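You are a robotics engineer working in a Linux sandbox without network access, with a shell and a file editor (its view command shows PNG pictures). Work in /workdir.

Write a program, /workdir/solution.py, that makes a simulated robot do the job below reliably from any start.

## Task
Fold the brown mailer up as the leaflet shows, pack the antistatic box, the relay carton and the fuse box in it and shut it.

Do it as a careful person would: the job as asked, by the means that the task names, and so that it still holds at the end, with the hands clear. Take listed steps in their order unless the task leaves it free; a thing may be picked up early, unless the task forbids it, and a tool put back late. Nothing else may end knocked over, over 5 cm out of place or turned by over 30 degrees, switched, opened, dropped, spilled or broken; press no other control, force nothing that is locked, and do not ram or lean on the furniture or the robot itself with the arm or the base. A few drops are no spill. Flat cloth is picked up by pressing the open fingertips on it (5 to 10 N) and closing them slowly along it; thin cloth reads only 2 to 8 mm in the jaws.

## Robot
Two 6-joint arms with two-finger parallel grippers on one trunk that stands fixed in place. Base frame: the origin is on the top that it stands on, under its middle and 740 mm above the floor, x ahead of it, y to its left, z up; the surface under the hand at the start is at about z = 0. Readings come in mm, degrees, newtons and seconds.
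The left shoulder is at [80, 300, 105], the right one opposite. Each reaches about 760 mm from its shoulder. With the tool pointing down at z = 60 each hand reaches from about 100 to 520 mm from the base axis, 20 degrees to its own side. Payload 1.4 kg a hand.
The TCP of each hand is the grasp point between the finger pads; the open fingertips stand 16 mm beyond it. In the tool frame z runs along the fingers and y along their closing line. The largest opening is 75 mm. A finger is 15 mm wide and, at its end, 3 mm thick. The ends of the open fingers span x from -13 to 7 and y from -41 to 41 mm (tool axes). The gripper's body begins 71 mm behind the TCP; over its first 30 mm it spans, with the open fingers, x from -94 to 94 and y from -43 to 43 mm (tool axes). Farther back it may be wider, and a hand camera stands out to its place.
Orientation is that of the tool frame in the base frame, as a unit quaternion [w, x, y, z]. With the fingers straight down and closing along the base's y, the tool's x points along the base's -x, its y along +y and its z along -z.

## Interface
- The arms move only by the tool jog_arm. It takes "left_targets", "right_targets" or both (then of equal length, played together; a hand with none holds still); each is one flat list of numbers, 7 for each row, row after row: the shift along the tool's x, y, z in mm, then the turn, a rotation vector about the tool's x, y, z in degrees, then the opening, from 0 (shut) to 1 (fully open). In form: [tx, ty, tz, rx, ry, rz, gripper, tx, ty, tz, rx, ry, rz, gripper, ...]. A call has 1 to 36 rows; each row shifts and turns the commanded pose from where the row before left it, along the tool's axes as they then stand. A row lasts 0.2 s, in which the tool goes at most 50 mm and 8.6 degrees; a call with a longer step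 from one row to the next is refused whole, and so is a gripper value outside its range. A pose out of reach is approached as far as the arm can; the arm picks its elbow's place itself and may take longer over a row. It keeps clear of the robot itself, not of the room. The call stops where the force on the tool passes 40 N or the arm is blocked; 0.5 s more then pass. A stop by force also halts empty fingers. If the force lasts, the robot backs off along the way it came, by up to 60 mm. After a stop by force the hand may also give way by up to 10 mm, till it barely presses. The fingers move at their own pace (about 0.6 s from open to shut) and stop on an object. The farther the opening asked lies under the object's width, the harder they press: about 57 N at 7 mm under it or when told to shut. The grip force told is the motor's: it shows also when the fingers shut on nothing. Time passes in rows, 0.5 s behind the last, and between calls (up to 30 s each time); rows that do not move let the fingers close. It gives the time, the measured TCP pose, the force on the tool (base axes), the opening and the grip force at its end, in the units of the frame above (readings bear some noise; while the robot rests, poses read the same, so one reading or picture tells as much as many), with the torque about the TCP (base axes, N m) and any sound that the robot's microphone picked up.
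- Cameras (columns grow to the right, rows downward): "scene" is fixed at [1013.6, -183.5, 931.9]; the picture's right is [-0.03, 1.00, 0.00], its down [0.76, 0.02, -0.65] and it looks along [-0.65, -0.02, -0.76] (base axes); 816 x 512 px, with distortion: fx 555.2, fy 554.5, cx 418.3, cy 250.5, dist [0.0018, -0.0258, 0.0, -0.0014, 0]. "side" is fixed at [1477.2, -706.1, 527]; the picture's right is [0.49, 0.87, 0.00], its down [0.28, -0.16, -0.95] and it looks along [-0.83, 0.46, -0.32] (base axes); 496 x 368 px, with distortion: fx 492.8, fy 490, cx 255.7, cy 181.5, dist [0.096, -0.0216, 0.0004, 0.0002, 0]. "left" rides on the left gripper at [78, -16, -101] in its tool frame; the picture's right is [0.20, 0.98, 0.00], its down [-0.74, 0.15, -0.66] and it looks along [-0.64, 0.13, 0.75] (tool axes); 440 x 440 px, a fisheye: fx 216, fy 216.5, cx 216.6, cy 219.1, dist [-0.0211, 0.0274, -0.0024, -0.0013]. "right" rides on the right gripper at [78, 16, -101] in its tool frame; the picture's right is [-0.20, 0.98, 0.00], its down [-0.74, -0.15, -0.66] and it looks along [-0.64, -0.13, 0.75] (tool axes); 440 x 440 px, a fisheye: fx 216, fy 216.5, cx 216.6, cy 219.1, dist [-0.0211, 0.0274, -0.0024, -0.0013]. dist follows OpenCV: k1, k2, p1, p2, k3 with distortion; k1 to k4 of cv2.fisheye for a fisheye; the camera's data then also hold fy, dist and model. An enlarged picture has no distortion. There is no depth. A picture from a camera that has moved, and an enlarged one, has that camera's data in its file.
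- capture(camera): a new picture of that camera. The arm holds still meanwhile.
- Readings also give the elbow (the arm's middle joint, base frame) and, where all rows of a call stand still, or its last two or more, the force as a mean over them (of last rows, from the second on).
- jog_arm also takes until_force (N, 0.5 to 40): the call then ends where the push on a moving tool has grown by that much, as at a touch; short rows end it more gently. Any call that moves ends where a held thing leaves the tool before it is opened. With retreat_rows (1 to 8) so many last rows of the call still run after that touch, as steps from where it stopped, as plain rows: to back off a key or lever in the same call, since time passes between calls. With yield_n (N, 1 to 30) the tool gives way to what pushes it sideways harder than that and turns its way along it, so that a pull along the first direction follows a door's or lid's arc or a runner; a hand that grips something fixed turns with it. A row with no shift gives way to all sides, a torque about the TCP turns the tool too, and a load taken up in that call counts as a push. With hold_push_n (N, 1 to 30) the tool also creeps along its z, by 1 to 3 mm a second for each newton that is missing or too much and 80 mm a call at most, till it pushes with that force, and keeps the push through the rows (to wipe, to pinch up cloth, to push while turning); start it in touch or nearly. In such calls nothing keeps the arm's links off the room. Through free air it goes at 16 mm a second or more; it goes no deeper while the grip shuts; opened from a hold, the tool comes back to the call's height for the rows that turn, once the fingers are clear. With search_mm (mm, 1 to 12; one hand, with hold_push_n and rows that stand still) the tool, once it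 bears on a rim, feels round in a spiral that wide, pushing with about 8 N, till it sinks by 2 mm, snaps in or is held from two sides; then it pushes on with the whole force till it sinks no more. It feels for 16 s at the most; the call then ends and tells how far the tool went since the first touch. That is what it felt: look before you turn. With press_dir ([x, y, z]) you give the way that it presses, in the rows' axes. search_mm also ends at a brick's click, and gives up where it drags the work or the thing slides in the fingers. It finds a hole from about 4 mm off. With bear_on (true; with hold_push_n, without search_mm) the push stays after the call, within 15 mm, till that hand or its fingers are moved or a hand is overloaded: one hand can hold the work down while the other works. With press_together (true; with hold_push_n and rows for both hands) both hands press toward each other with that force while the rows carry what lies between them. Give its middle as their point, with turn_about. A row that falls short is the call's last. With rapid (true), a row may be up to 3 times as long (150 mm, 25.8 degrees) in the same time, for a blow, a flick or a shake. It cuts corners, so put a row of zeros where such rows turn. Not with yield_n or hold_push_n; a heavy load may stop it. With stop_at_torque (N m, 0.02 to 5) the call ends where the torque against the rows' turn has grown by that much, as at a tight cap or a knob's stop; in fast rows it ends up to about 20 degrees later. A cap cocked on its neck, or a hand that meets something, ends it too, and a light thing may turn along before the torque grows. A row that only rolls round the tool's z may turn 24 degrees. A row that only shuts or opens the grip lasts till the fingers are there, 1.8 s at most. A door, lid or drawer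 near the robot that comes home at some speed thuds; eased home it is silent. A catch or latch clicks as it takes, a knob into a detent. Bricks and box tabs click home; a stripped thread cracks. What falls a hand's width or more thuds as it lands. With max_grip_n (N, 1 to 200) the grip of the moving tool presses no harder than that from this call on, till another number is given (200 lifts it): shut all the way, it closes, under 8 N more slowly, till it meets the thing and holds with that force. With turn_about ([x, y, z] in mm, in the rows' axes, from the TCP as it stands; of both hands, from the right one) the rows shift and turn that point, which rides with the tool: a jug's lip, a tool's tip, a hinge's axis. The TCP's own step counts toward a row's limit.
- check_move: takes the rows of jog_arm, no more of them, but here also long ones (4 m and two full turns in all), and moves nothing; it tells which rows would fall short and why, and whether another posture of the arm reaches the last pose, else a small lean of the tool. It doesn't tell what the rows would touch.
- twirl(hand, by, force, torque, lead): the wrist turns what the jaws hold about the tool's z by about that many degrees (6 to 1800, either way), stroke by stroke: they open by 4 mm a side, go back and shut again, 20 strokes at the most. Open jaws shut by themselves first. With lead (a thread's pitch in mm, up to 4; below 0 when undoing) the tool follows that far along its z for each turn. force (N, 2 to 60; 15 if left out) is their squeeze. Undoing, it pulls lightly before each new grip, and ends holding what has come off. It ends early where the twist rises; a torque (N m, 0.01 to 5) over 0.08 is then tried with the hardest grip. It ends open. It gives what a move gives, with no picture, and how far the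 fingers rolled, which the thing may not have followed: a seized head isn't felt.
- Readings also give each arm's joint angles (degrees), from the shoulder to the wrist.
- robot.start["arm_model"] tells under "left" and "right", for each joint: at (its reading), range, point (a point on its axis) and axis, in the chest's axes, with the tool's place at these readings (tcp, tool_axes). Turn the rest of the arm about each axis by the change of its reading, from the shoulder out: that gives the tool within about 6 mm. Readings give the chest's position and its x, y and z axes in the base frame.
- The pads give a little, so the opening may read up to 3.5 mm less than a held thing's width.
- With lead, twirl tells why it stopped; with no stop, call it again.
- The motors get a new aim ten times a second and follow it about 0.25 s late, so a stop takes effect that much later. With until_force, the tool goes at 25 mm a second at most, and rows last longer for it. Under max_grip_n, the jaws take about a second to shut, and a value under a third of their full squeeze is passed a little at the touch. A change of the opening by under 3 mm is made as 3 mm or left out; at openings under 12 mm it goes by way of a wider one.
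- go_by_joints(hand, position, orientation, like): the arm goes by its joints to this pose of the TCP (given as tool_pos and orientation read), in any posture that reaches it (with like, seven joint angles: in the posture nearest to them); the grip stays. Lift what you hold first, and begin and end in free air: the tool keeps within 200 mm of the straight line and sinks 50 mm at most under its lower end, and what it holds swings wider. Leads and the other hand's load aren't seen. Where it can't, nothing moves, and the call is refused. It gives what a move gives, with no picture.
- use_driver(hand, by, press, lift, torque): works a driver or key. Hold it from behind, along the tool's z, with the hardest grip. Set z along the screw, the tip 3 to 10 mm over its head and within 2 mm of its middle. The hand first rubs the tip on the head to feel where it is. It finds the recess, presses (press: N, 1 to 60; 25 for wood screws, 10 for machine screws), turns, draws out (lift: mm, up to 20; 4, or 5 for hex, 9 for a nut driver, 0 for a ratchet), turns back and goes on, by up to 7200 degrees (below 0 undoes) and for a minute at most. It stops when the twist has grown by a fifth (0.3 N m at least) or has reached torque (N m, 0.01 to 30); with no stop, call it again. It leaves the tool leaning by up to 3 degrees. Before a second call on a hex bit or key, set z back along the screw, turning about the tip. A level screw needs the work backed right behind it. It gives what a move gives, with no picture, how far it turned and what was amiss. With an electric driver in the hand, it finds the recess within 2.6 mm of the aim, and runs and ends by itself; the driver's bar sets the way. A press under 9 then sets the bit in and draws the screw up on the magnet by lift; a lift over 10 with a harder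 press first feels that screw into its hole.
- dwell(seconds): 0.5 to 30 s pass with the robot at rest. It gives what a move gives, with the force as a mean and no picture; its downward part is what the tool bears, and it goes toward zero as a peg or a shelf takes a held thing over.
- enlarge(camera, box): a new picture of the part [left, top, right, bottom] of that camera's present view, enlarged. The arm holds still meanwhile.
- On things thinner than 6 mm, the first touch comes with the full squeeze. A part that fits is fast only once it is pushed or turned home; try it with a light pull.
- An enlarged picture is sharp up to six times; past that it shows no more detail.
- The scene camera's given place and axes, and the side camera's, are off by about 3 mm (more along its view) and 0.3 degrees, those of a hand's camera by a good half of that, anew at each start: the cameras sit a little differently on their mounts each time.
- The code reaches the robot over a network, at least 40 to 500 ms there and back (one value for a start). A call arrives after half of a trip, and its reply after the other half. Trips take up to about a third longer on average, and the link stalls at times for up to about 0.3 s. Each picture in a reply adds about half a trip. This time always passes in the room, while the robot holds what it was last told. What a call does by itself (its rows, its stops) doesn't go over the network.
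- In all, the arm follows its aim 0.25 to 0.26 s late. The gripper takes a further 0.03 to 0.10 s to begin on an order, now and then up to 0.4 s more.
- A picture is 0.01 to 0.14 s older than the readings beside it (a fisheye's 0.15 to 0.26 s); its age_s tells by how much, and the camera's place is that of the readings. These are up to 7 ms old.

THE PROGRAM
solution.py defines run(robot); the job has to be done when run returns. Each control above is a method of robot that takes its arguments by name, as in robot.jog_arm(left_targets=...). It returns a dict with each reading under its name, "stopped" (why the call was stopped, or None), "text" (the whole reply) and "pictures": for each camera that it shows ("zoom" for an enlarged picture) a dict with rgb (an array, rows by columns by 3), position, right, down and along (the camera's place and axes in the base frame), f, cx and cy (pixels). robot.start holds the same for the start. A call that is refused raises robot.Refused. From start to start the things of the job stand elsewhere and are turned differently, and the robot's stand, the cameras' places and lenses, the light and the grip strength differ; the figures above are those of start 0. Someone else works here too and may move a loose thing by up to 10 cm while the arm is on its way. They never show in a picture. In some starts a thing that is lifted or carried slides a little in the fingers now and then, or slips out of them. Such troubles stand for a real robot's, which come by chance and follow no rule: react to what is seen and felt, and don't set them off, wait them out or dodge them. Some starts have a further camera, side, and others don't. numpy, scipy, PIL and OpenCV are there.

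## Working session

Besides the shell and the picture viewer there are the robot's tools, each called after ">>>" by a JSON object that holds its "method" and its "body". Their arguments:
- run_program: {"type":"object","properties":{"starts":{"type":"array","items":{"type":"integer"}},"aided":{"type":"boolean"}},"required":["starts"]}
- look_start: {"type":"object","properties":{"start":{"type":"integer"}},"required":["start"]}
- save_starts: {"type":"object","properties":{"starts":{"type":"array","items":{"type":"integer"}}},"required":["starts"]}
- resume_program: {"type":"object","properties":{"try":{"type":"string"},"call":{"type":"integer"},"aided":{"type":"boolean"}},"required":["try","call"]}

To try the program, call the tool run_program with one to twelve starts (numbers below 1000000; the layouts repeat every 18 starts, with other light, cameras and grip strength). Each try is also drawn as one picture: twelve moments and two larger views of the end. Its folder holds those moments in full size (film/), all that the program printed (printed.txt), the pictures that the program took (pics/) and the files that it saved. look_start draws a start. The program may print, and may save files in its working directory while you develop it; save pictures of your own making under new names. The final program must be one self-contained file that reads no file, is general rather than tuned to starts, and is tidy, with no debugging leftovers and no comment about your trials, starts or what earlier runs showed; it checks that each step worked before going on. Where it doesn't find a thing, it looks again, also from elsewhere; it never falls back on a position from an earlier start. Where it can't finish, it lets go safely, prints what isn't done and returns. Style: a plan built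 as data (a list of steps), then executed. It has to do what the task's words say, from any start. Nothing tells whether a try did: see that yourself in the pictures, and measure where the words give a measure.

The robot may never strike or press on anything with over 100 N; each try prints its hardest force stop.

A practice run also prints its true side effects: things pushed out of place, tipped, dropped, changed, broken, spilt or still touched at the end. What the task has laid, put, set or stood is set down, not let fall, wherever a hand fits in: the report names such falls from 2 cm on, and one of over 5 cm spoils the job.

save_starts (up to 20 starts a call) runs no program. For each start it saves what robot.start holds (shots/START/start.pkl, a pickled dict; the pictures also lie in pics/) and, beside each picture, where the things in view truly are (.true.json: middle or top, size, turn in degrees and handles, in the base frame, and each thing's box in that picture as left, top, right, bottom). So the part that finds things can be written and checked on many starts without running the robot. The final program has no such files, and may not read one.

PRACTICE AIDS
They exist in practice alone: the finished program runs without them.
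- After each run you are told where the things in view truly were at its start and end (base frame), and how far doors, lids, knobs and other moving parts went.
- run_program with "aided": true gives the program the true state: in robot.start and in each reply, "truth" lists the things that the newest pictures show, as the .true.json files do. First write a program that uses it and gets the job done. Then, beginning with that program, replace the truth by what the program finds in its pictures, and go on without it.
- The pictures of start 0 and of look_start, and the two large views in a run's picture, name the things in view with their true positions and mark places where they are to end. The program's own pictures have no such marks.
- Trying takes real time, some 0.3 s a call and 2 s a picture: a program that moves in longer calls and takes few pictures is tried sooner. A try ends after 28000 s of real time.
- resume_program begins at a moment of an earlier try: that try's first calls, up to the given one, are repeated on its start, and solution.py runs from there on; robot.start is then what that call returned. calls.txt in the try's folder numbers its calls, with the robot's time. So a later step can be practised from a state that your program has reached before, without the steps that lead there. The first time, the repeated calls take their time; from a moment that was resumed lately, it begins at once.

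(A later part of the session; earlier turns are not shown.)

View /workdir/out/m1.png

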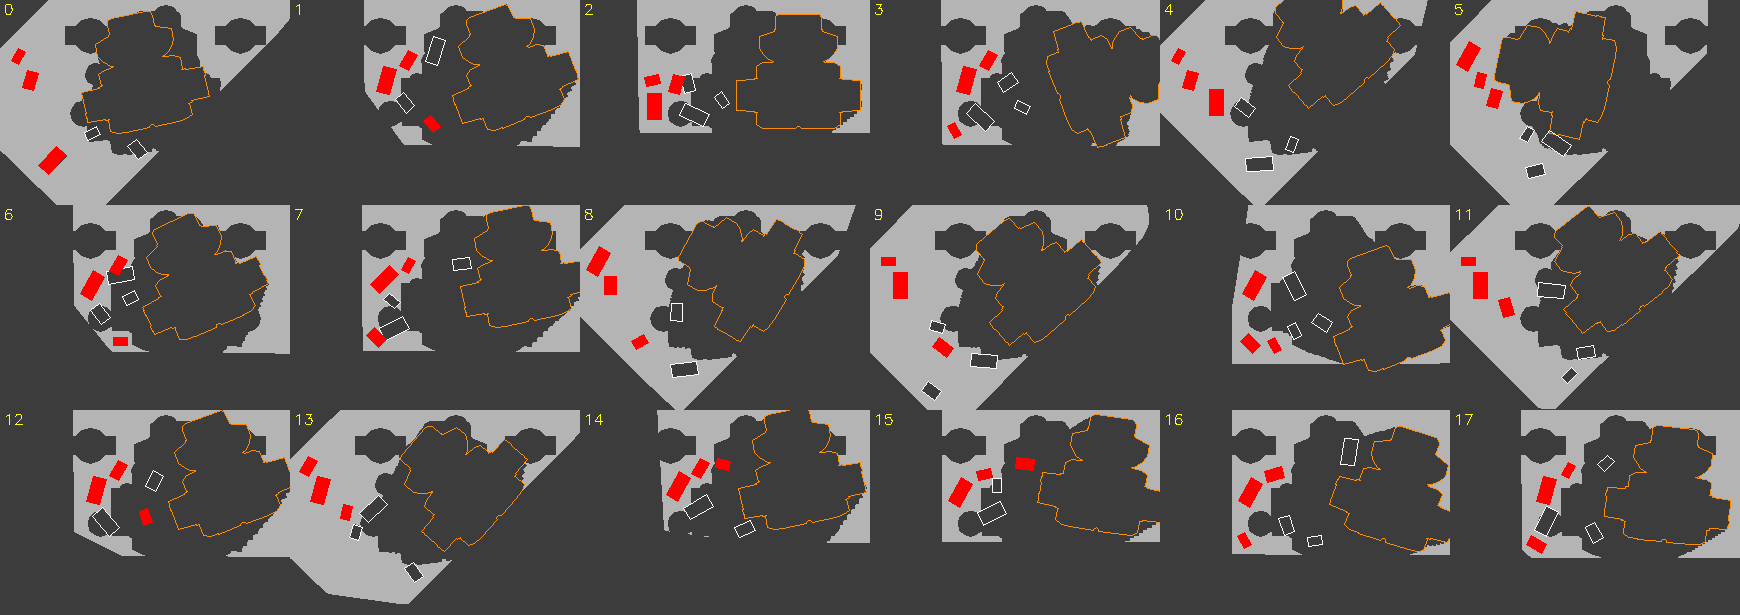

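```bash
cd /workdir; ls; wc -l src/*.py; cat src/core.py
```

```text
dev
out
pics
runs
shots
solution.py
src
start0
  282 src/core.py
  239 src/fold.py
   75 src/hand.py
  394 src/job.py
   64 src/plan.py
   84 src/shape.py
  272 src/sight.py
 1410 total
from functools import partial
import numpy as np, cv2
from scipy.spatial.transform import Rotation
from scipy.optimize import least_squares
from scipy.ndimage import gaussian_filter1d

HANDS = ("left", "right")
UP = np.array([0.0, 0.0, 1.0])
TIP = np.array([1.5, 0.0, 16.0])             # end of the shut fingers, tool axes
JOINTS = [0, 1, 3, 4, 5, 6]                  # the readings that belong to real joints
STIFFNESS = np.array([80, 80, 80, 10, 10, 10.0])       # N m / rad
STICTION = np.array([0.16, 0.17, 0.25, 0.24, 0.22, 0.18])   # degrees that a joint trails
MARGIN = np.array([[2, 56, 2, 2, 9, 2.0], [2, 2, 2, 2, 9, 2.0]])     # degrees kept from the joints' ends
TRUNK = [(0 * UP, 70 * UP, 55), (0 * UP, 700 * UP, 25)]


def sin(a): return np.sin(np.radians(a))
def cos(a): return np.cos(np.radians(a))
def unit(v): return np.asarray(v, float) / np.linalg.norm(v)
def wrap(a): return (a + 180) % 360 - 180
def rot(v): return cv2.Rodrigues(np.radians(np.asarray(v, float)))[0]
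def rotvec(R): return np.degrees(Rotation.from_matrix(R).as_rotvec())
def apply(T, P): return np.asarray(P, float) @ T[:3, :3].T + T[:3, 3]
def inv(T): return pose(-T[:3, :3].T @ T[:3, 3], T[:3, :3].T)
def place(x, y, yaw): return pose((x, y, 0), rot([0, 0, yaw]))
def heading(T): return np.degrees(np.arctan2(T[1, 0], T[0, 0]))


def pose(p=(0, 0, 0), R=None):
    T = np.eye(4)
    T[:3, 3] = p
    if R is not None:
        T[:3, :3] = R
    return T


def blend(A, B, s):
    turn = rotvec(A[:3, :3].T @ B[:3, :3])
    return pose(A[:3, 3] + s * (B[:3, 3] - A[:3, 3]), A[:3, :3] @ rot(s * turn))


def axes(z, x):
    z = unit(z)
    x = unit(np.asarray(x, float) - np.dot(x, z) * z)
    return np.c_[x, np.cross(z, x), z]


def lean(toward, tilt, camera):
    """Tool axes: fingers down, camera at azimuth `camera`, then the wrist tilted to azimuth `toward`."""
    return rot(np.array([-sin(toward), cos(toward), 0]) * tilt) @ axes(-UP, (cos(camera), sin(camera), 0))


def at(p, R, tip=TIP):
    """The tool pose with axes R that puts the tool's point `tip` at p."""
    return pose(np.asarray(p, float) - R @ tip, R)


def to_segment(points, a, b):
    """Distances of points from the segment a-b."""
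    share = np.clip((points - a) @ (b - a) / ((b - a) @ (b - a) + 1e-9), 0, 1)
    return np.linalg.norm(points - a - share[..., None] * (b - a), axis=-1)


class Failed(Exception):
    """A step did not work."""


class Way:
    """A point of a path: true tool pose, opening (mm), and a force to be put on the point `tip`."""

    def __init__(self, T=None, grip=None, force=None, tip=TIP, straight=True):
        self.T, self.grip, self.force, self.tip, self.straight = T, grip, force, tip, straight


class Arm:
    def __init__(self, name, model, reading):
        self.name = name
        self.zero = np.array(model["at"])[JOINTS]
        self.limits = np.array(model["range"], float)[JOINTS]
        self.points = np.array(model["point"])[JOINTS] + [0, 0, 105]
        self.axes = np.array([unit(a) for a in np.array(model["axis"])[JOINTS]])
        u, _, v = np.linalg.svd(np.array(model["tool_axes"]).T)
        self.tool = pose(np.array(model["tcp"]) + [0, 0, 105], u @ v)
        self.offset = np.zeros(6)            # true joint angles less the readings
        self.trim = np.zeros(6)
        self.read(reading)
        self.grip, self.way = min(75.0, self.opening), Way()
        self.restart()

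    def read(self, r):
        w, x, y, z = r[self.name + "_orientation"]
        self.measured = pose(r[self.name + "_tool_pos"], Rotation.from_quat([x, y, z, w]).as_matrix())
        self.q = np.array(r[self.name + "_joint angles"])[JOINTS]
        self.opening = r[self.name + "_opening"]
        self.squeeze = r[self.name + "_finger_force"]

    def restart(self):
        """The robot has dropped its aim and goes on from where it stands."""
        self.command = self.measured
        self.goal, self.bend, self.drag = self.q + self.offset, np.zeros(6), np.zeros(6)
        self.trim = np.zeros(6)

    def chain(self, q):
        R, t, points, turn_axes = np.eye(3), np.zeros(3), [], []
        for p, a, angle in zip(self.points, self.axes, q - self.zero):
            points.append(R @ p + t)
            turn_axes.append(R @ a)
            Q = rot(a * angle)
            t, R = t + R @ (p - Q @ p), R @ Q
        return pose(t, R) @ self.tool, np.array(points), np.array(turn_axes)

    def fk(self, q):
        return self.chain(q)[0]

    def ik(self, T, q=None, tip=TIP):
        """True joint angles for pose T; at a joint's end the tip's place goes before the tool's turn."""
        low, high = self.limits[:, 0] + self.offset + MARGIN[0], self.limits[:, 1] + self.offset - MARGIN[1]
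        q = np.clip(self.goal if q is None else q, low, high)
        for _ in range(60):
            F, P, A = self.chain(q)
            x = apply(F, tip)
            error = np.r_[apply(T, tip) - x, 40 * np.radians(rotvec(T[:3, :3] @ F[:3, :3].T))]
            J = np.vstack([np.cross(A, x - P).T, 40 * A.T])
            for _ in range(2):
                step = np.degrees(np.linalg.solve(J.T @ J + 4 * np.eye(6), J.T @ error))
                held = ((q <= low) & (step < 0)) | ((q >= high) & (step > 0))
                if not held.any():
                    break
                J[:, held] = 0
            q = np.clip(q + step * min(1, 20 / (np.abs(step).max() + 1e-9)), low, high)
            if np.abs(step).max() < 0.005:
                break
        return q

    def links(self, q):
        """The arm as capsules (end, end, radius): foot, upper arm, then forearm, wrist and gripper."""
        T, P, A = self.chain(q)
        side = 18 if self.name == "right" else -18
        gripper = [((-44, 0, -95), (-44, 0, -150), 33), ((-78, -48, -78), (-78, 48, -78), 20), ((-10, -48, -78), (-10, 48, -78), 20),
                   ((86, side, -110), (-15, 0, -135), 18), ((86, side, -102), (86, side, -116), 22)]
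        return [(P[0] * (1, 1, 0), P[0] * (1, 1, 0) + 110 * UP, 52), (P[1], P[2], 36), (P[2], P[3], 42),
                (P[4] - 55 * A[4], P[4] + 35 * A[4], 36)] + [(apply(T, a), apply(T, b), r) for a, b, r in gripper]

    def clearance(self, q):
        """How far (mm) wrist and gripper keep from the arm's own foot and upper arm and from the trunk."""
        links = self.links(q)
        points = np.array([(a, (a + b) / 2, b) for a, b, _ in links[3:]])
        radii = np.array([[r] for _, _, r in links[3:]])
        return min((to_segment(points, a, b) - radii - r).min() for a, b, r in links[:2] + TRUNK)

    def miss(self, q, T):
        """How far joint angles q leave the tool from pose T, in millimetres and degrees together."""
        D = inv(T) @ self.fk(q)
        return np.linalg.norm(apply(D, TIP) - TIP) + np.linalg.norm(rotvec(D[:3, :3]))

    def posture(self, T, tip=TIP):
        """Joint angles for pose T, found without regard to where the arm is."""
        out = T[:2, 3] - self.points[0, :2]
        turn = np.degrees(np.arctan2(out[1], out[0]))
        camera = T[:3, 0] - T[2, 0] * (T[:3, 2] - UP) / (T[2, 2] - 1 - 1e-6)
        return self.ik(T, np.array([turn, 15, 70, 60, 90, wrap(180 + turn - np.degrees(np.arctan2(camera[1], camera[0])))]), tip)

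    def solve(self, T):
        """Joint angles that reach T clear of the robot itself; None if there are none."""
        q = self.posture(T)
        return q if self.miss(q, T) < 1.5 and self.clearance(q) > 22 else None

    def true(self):
        return self.fk(self.q + self.offset) @ inv(self.fk(self.q)) @ self.measured

    def tip(self, tip=TIP):
        return apply(self.true(), tip)

    def yielding(self, q, force, tip):
        """How far the soft joints give when the point `tip` presses with `force`."""
        if force is None:
            return np.zeros(6)
        T, P, A = self.chain(q)
        return np.degrees(np.cross(A, apply(T, tip) - P) @ np.asarray(force, float) / 1000 / STIFFNESS)

    def pull(self, gain, limit):
        """Trim the aim by a share of what the joints lag."""
        self.trim = np.clip(self.trim + gain * (self.goal - self.offset - self.q), -limit, limit)

    def leg(self, way):
        """The stretch from the present goal to `way`: a function of 0..1 that gives joint angles and their give."""
        knots, start, end = [self.goal], self.bend, self.bend
        if way.T is not None and way.straight:
            shift, A = pose(way.tip), self.fk(self.goal)
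            count = int(max(np.linalg.norm(way.T[:3, 3] - A[:3, 3]) / 25, np.linalg.norm(rotvec(A[:3, :3].T @ way.T[:3, :3])) / 12)) + 1
            for i in range(1, count + 1):
                knots.append(self.ik(blend(A @ shift, way.T @ shift, i / count) @ inv(shift), knots[-1], way.tip))
        elif way.T is not None:
            last = min((self.ik(way.T, tip=way.tip), self.posture(way.T, way.tip)), key=lambda q: self.miss(q, way.T))
            heights = [apply(self.fk(q), TIP)[2] for q in (self.goal, last)]
            for s in np.linspace(0, 1, 7)[1:]:
                q = self.goal + s * (last - self.goal)
                sag = np.interp(s, (0, 1), heights) - apply(self.fk(q), TIP)[2]
                knots.append(self.ik(pose(sag * UP) @ self.fk(q), q) if sag > 1 else q)
        if way.T is not None or way.force is not None:
            end = self.yielding(knots[-1], way.force, way.tip)
        self.grip = self.grip if way.grip is None else way.grip
        self.way = self.way if way.T is None else way
        places = np.linspace(0, 1, len(knots))
        return lambda s: (np.array([np.interp(s, places, joint) for joint in np.transpose(knots)]), start + s * (end - start))

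    def row(self, q, bend):
        """The jog row that takes the aim on to the true joint angles q, allowing for give and friction."""
        self.drag = np.clip(self.drag + 0.5 * (q - self.goal), -STICTION, STICTION)
        self.goal, self.bend = q, bend
        aim = q + bend + self.drag + self.trim - self.offset
        aim = self.fk(np.clip(aim, self.limits[:, 0] + 0.5, self.limits[:, 1] - 0.5))
        step, self.command = inv(self.command) @ aim, aim
        return [*step[:3, 3], *rotvec(step[:3, :3]), self.grip / 75]


class Rig:
    """Moves the two arms through true poses."""

    def __init__(self, robot):
        self.robot, self.heard = robot, ""
        self.arm = {h: Arm(h, robot.start["arm_model"][h], robot.start) for h in HANDS}

    def move(self, speed=200, turn=40, still=0, squeeze=None, **paths):
        """Lead each named hand along its list of Ways, both in step, then wait `still` rows."""
        stopped = self.play(self.rows(paths, speed, turn, still), squeeze)
        if stopped and "left the tool" in stopped:
            rest = {h: [Way(a.way.T, None, a.way.force, a.way.tip)] for h, a in self.arm.items()}
            stopped = self.play(self.rows(rest, min(speed, 80), turn, still), squeeze)
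        if stopped:
            raise Failed("the arm stopped: " + stopped)

    def rows(self, paths, speed, turn, still):
        rows, marks = {h: [] for h in paths}, np.linspace(0, 1, 25)
        for i in range(max(map(len, paths.values()))):
            legs = {h: self.arm[h].leg(path[i] if i < len(path) else Way()) for h, path in paths.items()}
            time = np.full(24, 1e-3)
            for h, leg in legs.items():
                angles = [sum(leg(s)) for s in marks]
                poses = [self.arm[h].fk(q) for q in angles]
                steps = [inv(A) @ B for A, B in zip(poses, poses[1:])]
                time = np.max([time, [np.linalg.norm(D[:3, 3]) / speed for D in steps],
                               [np.linalg.norm(rotvec(D[:3, :3])) / turn for D in steps],
                               np.abs(np.diff(angles, axis=0)).max(1) / 70], axis=0)
            time = np.r_[0, np.cumsum(time)]
            for s in np.interp(np.linspace(0, time[-1], int(np.ceil(time[-1] / 0.19)) + 1)[1:], time, marks):
                for h, leg in legs.items():
                    rows[h].append(self.arm[h].row(*leg(s)))
        return {h: rows[h] + [[0.0] * 6 + [self.arm[h].grip / 75]] * still for h in rows}

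    def play(self, rows, squeeze):
        """Send the rows; returns why the robot stopped, or None."""
        rows = {h: list(r) for h, r in rows.items()}
        while any(rows.values()):
            parts = {h: r[:36] for h, r in rows.items()}
            options = {h + "_targets": [float(x) for row in part for x in row] for h, part in parts.items()}
            if squeeze is not None:
                options["max_grip_n"] = squeeze
            try:
                reply = self.robot.jog_arm(**options)
            except self.robot.Refused as refusal:
                reply = dict(self.robot.dwell(seconds=0.5), stopped=str(refusal))
            for arm in self.arm.values():
                arm.read(reply)
            self.heard += reply["text"].partition("heard:")[2].partition("\n")[0]
            short = [h for h in HANDS if h + " hand out of reach" in reply["text"]]
            if reply["stopped"] or short:
                for h in HANDS if reply["stopped"] else short:
                    self.arm[h].restart()
                return reply["stopped"] or "out of reach"
            rows = {h: r[36:] for h, r in rows.items()}
        return None

    def settle(self, *hands, within=1.2):
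        """In free air: trim the aim until the hands stand where they should."""
        for _ in range(3):
            off = [h for h in hands if np.linalg.norm(self.arm[h].tip() - apply(self.arm[h].fk(self.arm[h].goal), TIP)) > within]
            if not off:
                return
            for h in off:
                self.arm[h].pull(0.8, 1)
            self.move(still=1, **{h: [Way()] for h in off})
```

```bash
cd /workdir; cat src/shape.py src/sight.py
```

```text
from core import *


# ---------------------------------------------------------------- the mailer
# Its frame: X along the base, +Y toward the lid. A panel is (parent, point on its hinge, way out, outline).

def arc(x, y, radius, first, last, count):
    return [(x + radius * cos(a), y + radius * sin(a)) for a in np.linspace(first, last, count)]


def mirrored(points, flip):
    points = np.array(points, float)
    return np.vstack([points, points[::-1] * flip])


PANELS = {
    "base": (None, None, None, mirrored([(108.3, -66.6), (108.3, 66.6)], (-1, 1))),
    "front": ("base", (0, -66.6), (0, -1), mirrored([*arc(0, -134, 11, 60, 0, 2), (105, -134), (105, -66.6)], (-1, 1))),
    "back": ("base", (0, 66.6), (0, 1), mirrored([(105, 66.6), (105, 134.6)], (-1, 1))),
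    "lid": ("back", (0, 134.6), (0, 1), mirrored([(97, 134.6), (97, 263.5)], (-1, 1))),
    "tuck": ("lid", (0, 263.5), (0, 1), mirrored([(92.8, 263.5), *arc(70.8, 303.5, 22, 0, 90, 4)], (-1, 1))),
}
for s, k in ((1, "+"), (-1, "-")):
    for name, parent, hinge, outline in (
            ("outer", "base", 108.3, mirrored([(108.3, 68), (176.3, 68)], (1, -1))),
            ("top", "outer" + k, 176.3, mirrored([(176.3, 63.6), (183, 63.6)], (1, -1))),
            ("inner", "top" + k, 183, mirrored([(183, 63.6), (248, 60)], (1, -1))),
            ("front ear", "front", 105, [(105, -69.5), (105, -132.5), (142, -130), (166, -117), (166, -70)]),
            ("back ear", "back", 105, [(105, 69.5), (105, 132.5), (142, 130), (166, 117), (166, 70)]),
            ("wing", "lid", 97, [(97, 135), (112, 140), (124, 148), (140, 165), (155.4, 190), (155.4, 236), (97, 257)])):
        PANELS[name + k] = (parent, (s * hinge, 0), (s, 0), np.array(outline, float) * (s, 1))

BLANK = mirrored([*arc(0, -134, 11, 90, 0, 4), (105, -134), (105, -132.5), (142, -130), (166, -117), (166, -73),
                  (163, -69.5), (176.3, -68), (176.3, -63.6), (248, -60), (248, -46.5), (250, -45), (250, -25),
                  (248, -23), (248, 23), (250, 25), (250, 45), (248, 46.5), (248, 60), (176.3, 63.6), (176.3, 68),
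                  (163, 69.5), (166, 73), (166, 117), (142, 130), (105, 132.5), (105, 134.6), (100, 136), (112, 140),
                  (124, 148), (140, 165), (155.4, 190), (155.4, 236), (97, 257), (97, 263.3), (92.8, 263.3),
                  *arc(70.8, 303.5, 22, 0, 90, 5)], (-1, 1))


def frame(panel, angles):
    """Takes a panel's points on the flat blank to where they are with the creases at `angles`."""
    parent, hinge, out, _ = PANELS[panel]
    if parent is None:
        return np.eye(4)
    p, R = np.array([*hinge, 1.5]), rot(np.array([out[1], -out[0], 0]) * angles.get(panel, 0))
    return frame(parent, angles) @ pose(p - R @ p, R)


def lifted(points, z=0.0):
    return np.c_[points, np.zeros(len(points)) + z]


def depth(outline, point):
    """How far (mm) a point lies inside an outline; below 0 outside."""
    return cv2.pointPolygonTest(np.asarray(outline, np.float32)[:, :2].copy(), (float(point[0]), float(point[1])), True)


def along(outline, step):
    """Points along an anticlockwise outline, with their outward normals."""
    points, normals = [], []
    for a, b in zip(outline, np.roll(outline, -1, 0)):
        length = np.linalg.norm(b - a)
        if length >= 8:
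            t, count = (b - a) / length, max(1, int((length - 3) / step))
            points += [a + (1.5 + (i + 0.5) / count * (length - 3)) * t for i in range(count)]
            normals += [(t[1], -t[0])] * count
    return np.array(points), np.array(normals)


class Item:
    def __init__(self, name, size, tint):
        self.name, self.size, self.tint = name, np.array(size, float), np.array(tint)
        self.corners = np.array([(x, y, z) for z in (0, 1) for x, y in ((.5, .5), (-.5, .5), (-.5, -.5), (.5, -.5))]) * size
        self.T = None

    def outline(self, T=None):
        return apply(self.T if T is None else T, self.corners[:4])[:, :2]


CARD_TINT = np.array([0.092, -0.073])        # tints are (log red/green, log blue/green), less the table's
ITEMS = {"antistatic box": ((105, 54, 18), (0.30, 0.26)),
         "relay carton": ((70, 45, 18), (-0.50, 0.65)),
         "fuse box": ((56, 36, 17), (0.07, -0.72))}
from shape import *


# ---------------------------------------------------------------- seeing

class View:
    """A picture, and the place T of the camera that took it."""

    def __init__(self, picture, camera):
        self.lens, self.camera = picture, camera
        self.given = self.T = pose(picture["position"], np.c_[picture["right"], picture["down"], picture["along"]])
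        self.log = np.log(cv2.GaussianBlur(picture["rgb"].astype(np.float32), (0, 0), 0.7) + 4)
        self.tint = self.log[..., [0, 2]] - self.log[..., [1]]
        self.size = np.array(self.log.shape[1::-1])

    def project(self, P, T=None):
        T, lens = self.T if T is None else T, self.lens
        x, y, z = np.moveaxis((np.asarray(P, float) - T[:3, 3]) @ T[:3, :3], -1, 0)
        if lens.get("model") == "fisheye":
            r, k = np.hypot(x, y) + 1e-9, lens["dist"]
            a = np.arctan2(r, z)
            u, v = np.array([x, y]) / r * a * (1 + k[0] * a ** 2 + k[1] * a ** 4 + k[2] * a ** 6 + k[3] * a ** 8)
        else:
            u, v = np.clip(np.array([x, y]) / np.maximum(z, 1e-3), -1.8, 1.8)
            if lens.get("model") == "radial":
                k, r = lens["dist"], u * u + v * v
                g = 1 + k[0] * r + k[1] * r ** 2 + k[4] * r ** 3
                u, v = u * g + 2 * k[2] * u * v + k[3] * (r + 2 * u * u), v * g + k[2] * (r + 2 * v * v) + 2 * k[3] * u * v
        return np.stack([lens["f"] * u + lens["cx"], lens.get("fy", lens["f"]) * v + lens["cy"]], -1)

    def holds(self, pixels, margin=0):
        return ((pixels >= margin) & (pixels <= self.size - 1 - margin)).all(-1)

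    def scale(self, P):
        """Pixels per millimetre at P."""
        return self.lens["f"] / np.linalg.norm(P - self.T[:3, 3], axis=-1)


def sample(image, pixels):
    pixels = np.asarray(pixels, np.float32)
    grid = pixels if pixels.ndim == 3 else pixels[None]
    values = cv2.remap(image, grid[..., 0].copy(), grid[..., 1].copy(), cv2.INTER_LINEAR, borderMode=cv2.BORDER_REPLICATE)
    return values if pixels.ndim == 3 else values[0]


CELL = 4.0                                   # mm per cell of the map of the table top
CORNER = np.array([-400.0, -900.0])
CELLS = lifted(np.mgrid[0:325, 0:450].reshape(2, -1).T * CELL + CORNER).reshape(325, 450, 3)


def cover(outlines):
    """The map's cells that the outlines cover."""
    mask = np.zeros(CELLS.shape[:2], np.uint8)
    for outline in outlines:
        cv2.fillPoly(mask, [np.round((outline[:, :2] - CORNER)[:, ::-1] / CELL * 16).astype(np.int32)], 1, shift=4)
    return mask


def from_above(view, image, z=0):
    pixels = view.project(CELLS + z * UP)
    return sample(image, pixels), view.holds(pixels)


def table_tint(view, M=None):
    """The table's tint in this picture: of two common tints that lie the card's tint apart (on the blank M, if given)."""
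    tint, seen = from_above(view, cv2.blur(view.tint, (3, 3)))
    table = card = np.hypot(CELLS[..., 0] - 250, CELLS[..., 1]) < 550
    if M is not None:
        card = cover([apply(M, lifted(BLANK))]) > 0
        table = ~card & (cv2.dilate(card.astype(np.uint8), np.ones((41, 41))) > 0)
    bins = np.arange(-0.7, 0.5, 0.01)
    table, card = (cv2.GaussianBlur(np.histogram2d(*(tint[seen & where] - d).T, (bins, bins))[0], (0, 0), 1.5)
                   for where, d in ((table, 0), (card, CARD_TINT)))
    return bins[list(np.unravel_index(np.argmax(table * card), table.shape))] + 0.005


def card_and_table(view):
    """Masks of what looks like card and of what looks like table."""
    tint = cv2.blur(view.tint, (3, 3)) - view.table
    to_card, to_table = np.linalg.norm(tint - CARD_TINT, axis=-1), np.linalg.norm(tint, axis=-1)
    return (to_card < np.minimum(to_table, 0.09)), (to_table < np.minimum(to_card, 0.07))


def find_table(views):
    """The outline of the part of the table that the views show."""
    mask = 0
    for view in views:
        table, seen = from_above(view, card_and_table(view)[1].astype(np.float32))
        mask = mask | cv2.morphologyEx(((table > 0.5) & seen).astype(np.uint8), cv2.MORPH_OPEN, np.ones((7, 7)))
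    _, labels, stats, _ = cv2.connectedComponentsWithStats(mask)
    large = 1 + np.flatnonzero(stats[1:, cv2.CC_STAT_AREA] > 500)
    cells = CELLS[np.isin(labels, large)][:, :2].astype(np.float32)
    return cv2.convexHull(cells)[:, 0] if len(cells) else None


def find_blank(views):
    """The pose of the flat blank whose outline best parts card from table, and the share of it that is seen."""
    votes = 0
    for view in views:
        card, table = card_and_table(view)
        vote, seen = from_above(view, card.astype(np.float32) - table)
        votes = votes + vote * seen
    votes, best = np.clip(votes, -1, 1).astype(np.float32), (0, None)
    for yaw in range(0, 360, 3):
        outline = apply(place(0, 0, yaw), lifted(BLANK))[:, 1::-1] / CELL + 95
        inside = cv2.fillPoly(np.zeros((191, 191), np.float32), [np.round(outline * 16).astype(np.int32)], 1, shift=4)
        scores = cv2.filter2D(votes, -1, 2 * inside - cv2.dilate(inside, np.ones((13, 13))), borderType=cv2.BORDER_CONSTANT)
        cell = np.unravel_index(np.argmax(scores), scores.shape)
        if scores[cell] / inside.sum() > best[0]:
            best = (scores[cell] / inside.sum(), place(*CELLS[cell][:2], yaw))
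    return best[1], best[0]


def find_item(view, item, table, z=0, near=None):
    """The pose of an item lying at height z, and the misfit (mm) of its outline; None if it isn't seen."""
    tint = view.tint - view.table
    share = tint @ item.tint / (item.tint @ item.tint)
    stray = np.abs(tint @ [-item.tint[1], item.tint[0]]) / (item.tint @ item.tint)
    mask = ((share > 0.5) & (stray < 0.15 + 0.2 * share)).astype(np.uint8)
    above, seen = from_above(view, mask.astype(np.float32), z + item.size[2])
    allowed = seen * cover([table])
    if near is not None:
        allowed *= np.linalg.norm(CELLS[..., :2] - near[:2], axis=-1) < 160
    radius, ring = np.hypot(*item.size[:2]) / 2, np.zeros((61, 61), np.float32)
    cv2.circle(ring, (30, 30), int(radius / CELL) + 12, -1, -1)
    cv2.circle(ring, (30, 30), int(radius / CELL) + 2, 1, -1)
    scores = cv2.filter2D(above * seen, -1, ring) * cv2.erode(allowed, np.ones((7, 7)))
    cell = np.unravel_index(np.argmax(scores), scores.shape)
    if scores[cell] * CELL ** 2 < 0.08 * item.size[0] * item.size[1]:
        return None
    centre, reach = CELLS[cell] + z * UP, radius + 25
    around = view.project([centre + (reach * cos(a), reach * sin(a), h) for a in range(0, 360, 30) for h in (0, 18)])
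    mask = mask * cv2.fillPoly(np.zeros_like(mask), [cv2.convexHull(np.round(around).astype(np.int32))], 1)
    _, labels, stats, _ = cv2.connectedComponentsWithStats(mask)
    areas = stats[1:, cv2.CC_STAT_AREA]
    pixels = np.argwhere(np.isin(labels, 1 + np.flatnonzero(areas > 0.1 * areas.max())))[:, ::-1]
    ways = np.array([(cos(a), sin(a)) for a in range(0, 360, 10)])
    extent, scale = (pixels @ ways.T).max(0) + 0.3, view.scale(centre)
    posed = lambda x: pose(z * UP) @ place(*x)
    misfit = lambda x: ((view.project(apply(posed(x), item.corners)) @ ways.T).max(0) - extent) / scale
    fit = min((least_squares(misfit, [*centre[:2], yaw], max_nfev=20) for yaw in (0, 45, 90, 135)), key=lambda f: f.cost)
    return posed(fit.x), np.sqrt(np.mean(fit.fun ** 2))


RIM, RIM_NORMALS = along(BLANK, 6)


def match_blank(view, T, reach):
    """Points of the flat blank's rim, as camera T (mailer frame) sees it, with the nearest step from card to table."""
    faces_camera = ((T[:2, 3] - RIM) * RIM_NORMALS).sum(1) > 0
    points = lifted(RIM, np.where(faces_camera, 0, 3))
    pixels = view.project(points, T)
    side = view.project(points + lifted(RIM_NORMALS[:, ::-1] * (-1, 1)), T) - pixels
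    side /= np.linalg.norm(side, axis=1, keepdims=True) + 1e-9
    out = side[:, ::-1] * (1, -1)
    out *= np.sign(((view.project(points + lifted(RIM_NORMALS), T) - pixels) * out).sum(1, keepdims=True))
    steps = np.arange(-reach - 4, reach + 4.1, 0.5)
    lines = pixels[:, None] + steps[:, None] * out[:, None]
    log = np.mean([sample(view.log, lines + k * side[:, None]) for k in (-2, 0, 2)], axis=0)
    tint = log[..., [0, 2]] - log[..., [1]] - view.table
    card = tint @ CARD_TINT / (CARD_TINT @ CARD_TINT)
    slope = lambda a: gaussian_filter1d(a, 2, axis=1, order=1) * 2
    strength = (np.clip(slope(log[..., 1]), -0.05, 0.2) - 0.6 * slope(card))[:, 8:-8]
    strength *= (card[:, 2:-14] > 0.55) & (np.linalg.norm(tint[:, 16:], axis=-1) < 0.09)
    best, each = np.clip(strength.argmax(1), 1, strength.shape[1] - 2), np.arange(len(points))
    before, peak, after = (strength[each, best + k] for k in (-1, 0, 1))
    shift = steps[8 + best] + 0.25 * np.clip((before - after) / (before - 2 * peak + after - 1e-9), -2, 2)
    good = (peak > 0.06) & (peak >= np.maximum(before, after)) & view.holds(pixels, 6)
    return points[good], (pixels + shift[:, None] * out)[good], out[good]


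def nudge(x):
    return pose(x[:3], rot(x[3:]))


def sight_blank(view, M, doubt):
    """The camera's pose in the frame of the flat blank and its covariance, from a guess `doubt` degrees off."""
    card, table = card_and_table(view)
    votes, guess = card.astype(np.float32) - table, inv(M) @ view.T
    inner, outer = lifted(RIM - 7 * RIM_NORMALS), lifted(RIM + 7 * RIM_NORMALS)

    def agreement(T):
        a, b = view.project(inner, T), view.project(outer, T)
        return np.sum(np.maximum(sample(votes, a), 0) * np.maximum(-sample(votes, b), 0) * view.holds(a))

    turns = np.linspace(-doubt, doubt, 13)
    guess = max((guess @ pose(R=rot([a, b, c])) for a in turns for b in turns for c in turns[2:-2:2]), key=agreement)
    x, prior = np.zeros(6), np.array([15, 15, 15, 4, 4, 4])
    for reach in (12, 9, 6, 4, 3, 3):
        points, pixels, out = match_blank(view, guess @ nudge(x), reach)
        if len(points) < 50:
            return None
        misfit = lambda x: np.r_[((view.project(points, guess @ nudge(x)) - pixels) * out).sum(1), x / prior]
        fit = least_squares(misfit, x, loss="cauchy", f_scale=max(0.6, reach / 5), max_nfev=12)
        x = fit.x
    if np.sum(np.abs(fit.fun[:-6]) < 1) < 50:
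        return None
    return guess @ nudge(x), 9 * np.linalg.inv(fit.jac.T @ fit.jac)


class Eyes:
    """The cameras, and what has been learnt of their true places and of the arms' true joint angles."""

    def __init__(self, rig):
        self.rig, self.pictures = rig, rig.robot.start["pictures"]
        self.fixed = [c for c in ("scene", "side") if c in self.pictures]
        self.errors = {c: np.zeros(12 if c in HANDS else 6) for c in (*HANDS, *self.fixed)}
        self.tints, self.sightings, self.blanks = {c: [] for c in self.errors}, [], []

    def true_place(self, view, error):
        if view.camera in HANDS:
            arm, (q, tool) = self.rig.arm[view.camera], view.posture
            return arm.fk(q + error[6:]) @ inv(arm.fk(q)) @ view.given @ nudge(error[:6])
        p = self.pictures[view.camera]
        given = pose(p["position"], np.c_[p["right"], p["down"], p["along"]])
        return given @ nudge(error) @ inv(given) @ view.given

    def view(self, camera, picture):
        view = View(picture, camera)
        if camera in HANDS:
            view.posture = (self.rig.arm[camera].q, self.rig.arm[camera].measured)
        view.T = self.true_place(view, self.errors[camera])
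        view.table = np.median(self.tints[camera], axis=0) if self.tints[camera] else table_tint(view)
        return view

    def capture(self, camera):
        return self.view(camera, self.rig.robot.capture(camera=camera)["pictures"][camera])

    def enlarge(self, camera, points):
        """An enlarged view of a fixed camera that takes in the given points; None if it doesn't see them."""
        whole = self.view(camera, self.pictures[camera])
        pixels = whole.project(points)
        low, high = np.maximum(pixels.min(0) - 6, 0), np.minimum(pixels.max(0) + 6, whole.size)
        if (high - low).min() < 24:
            return None
        reply = self.rig.robot.enlarge(camera=camera, box=[int(v) for v in (*low, *high)])
        return self.view(camera, reply["pictures"]["zoom"])

    def calibrate(self, views, M):
        """Fit cameras, joint offsets and the blank's pose to these views of it and to the earlier ones."""
        self.blanks.append([*M[:2, 3], heading(M)])
        for view in views:
            view.table = table_tint(view, M)
            sighting = sight_blank(view, M, 2 if view.camera in self.fixed else 8)
            if sighting:
                self.tints[view.camera].append(view.table)
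                slack = np.diag([0.7, 0.7, 0.7, 0.2, 0.2, 0.2]) * (view.camera in HANDS)
                weights = np.linalg.cholesky(np.linalg.inv(sighting[1] + slack ** 2)).T
                self.sightings.append((view, len(self.blanks) - 1, sighting[0], weights))
        spread = np.concatenate([[1.5] * 3 + [0.2] * 3 + [0.8, 0.8, 0.8, 2.5, 2.5, 3] if c in HANDS else [3, 3, 8, 0.3, 0.3, 0.3]
                                 for c in self.errors])
        cuts = np.cumsum([len(e) for e in self.errors.values()])

        def misfit(x):
            *errors, blanks = np.split(x, cuts)
            errors, rows = dict(zip(self.errors, errors)), [x[:len(spread)] / spread]
            for view, blank, T, weights in self.sightings:
                D = inv(place(*blanks[3 * blank:3 * blank + 3]) @ T) @ self.true_place(view, errors[view.camera])
                rows.append(weights @ np.r_[D[:3, 3], rotvec(D[:3, :3])])
            return np.concatenate(rows)

        fit = least_squares(misfit, np.concatenate([*self.errors.values(), *self.blanks]), loss="soft_l1", f_scale=2, max_nfev=25)
        *errors, blanks = np.split(fit.x, cuts)
        self.errors, self.blanks = dict(zip(self.errors, errors)), list(blanks.reshape(-1, 3))
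        self.misfit = fit.fun[len(spread):].reshape(-1, 6)
        for h in HANDS:
            arm = self.rig.arm[h]
            arm.goal, arm.offset = arm.goal - arm.offset + self.errors[h][6:], self.errors[h][6:]
        for view in views:
            view.T = self.true_place(view, self.errors[view.camera])
            view.table = np.median(self.tints[view.camera] or [view.table], axis=0)
        return place(*self.blanks[-1])
```

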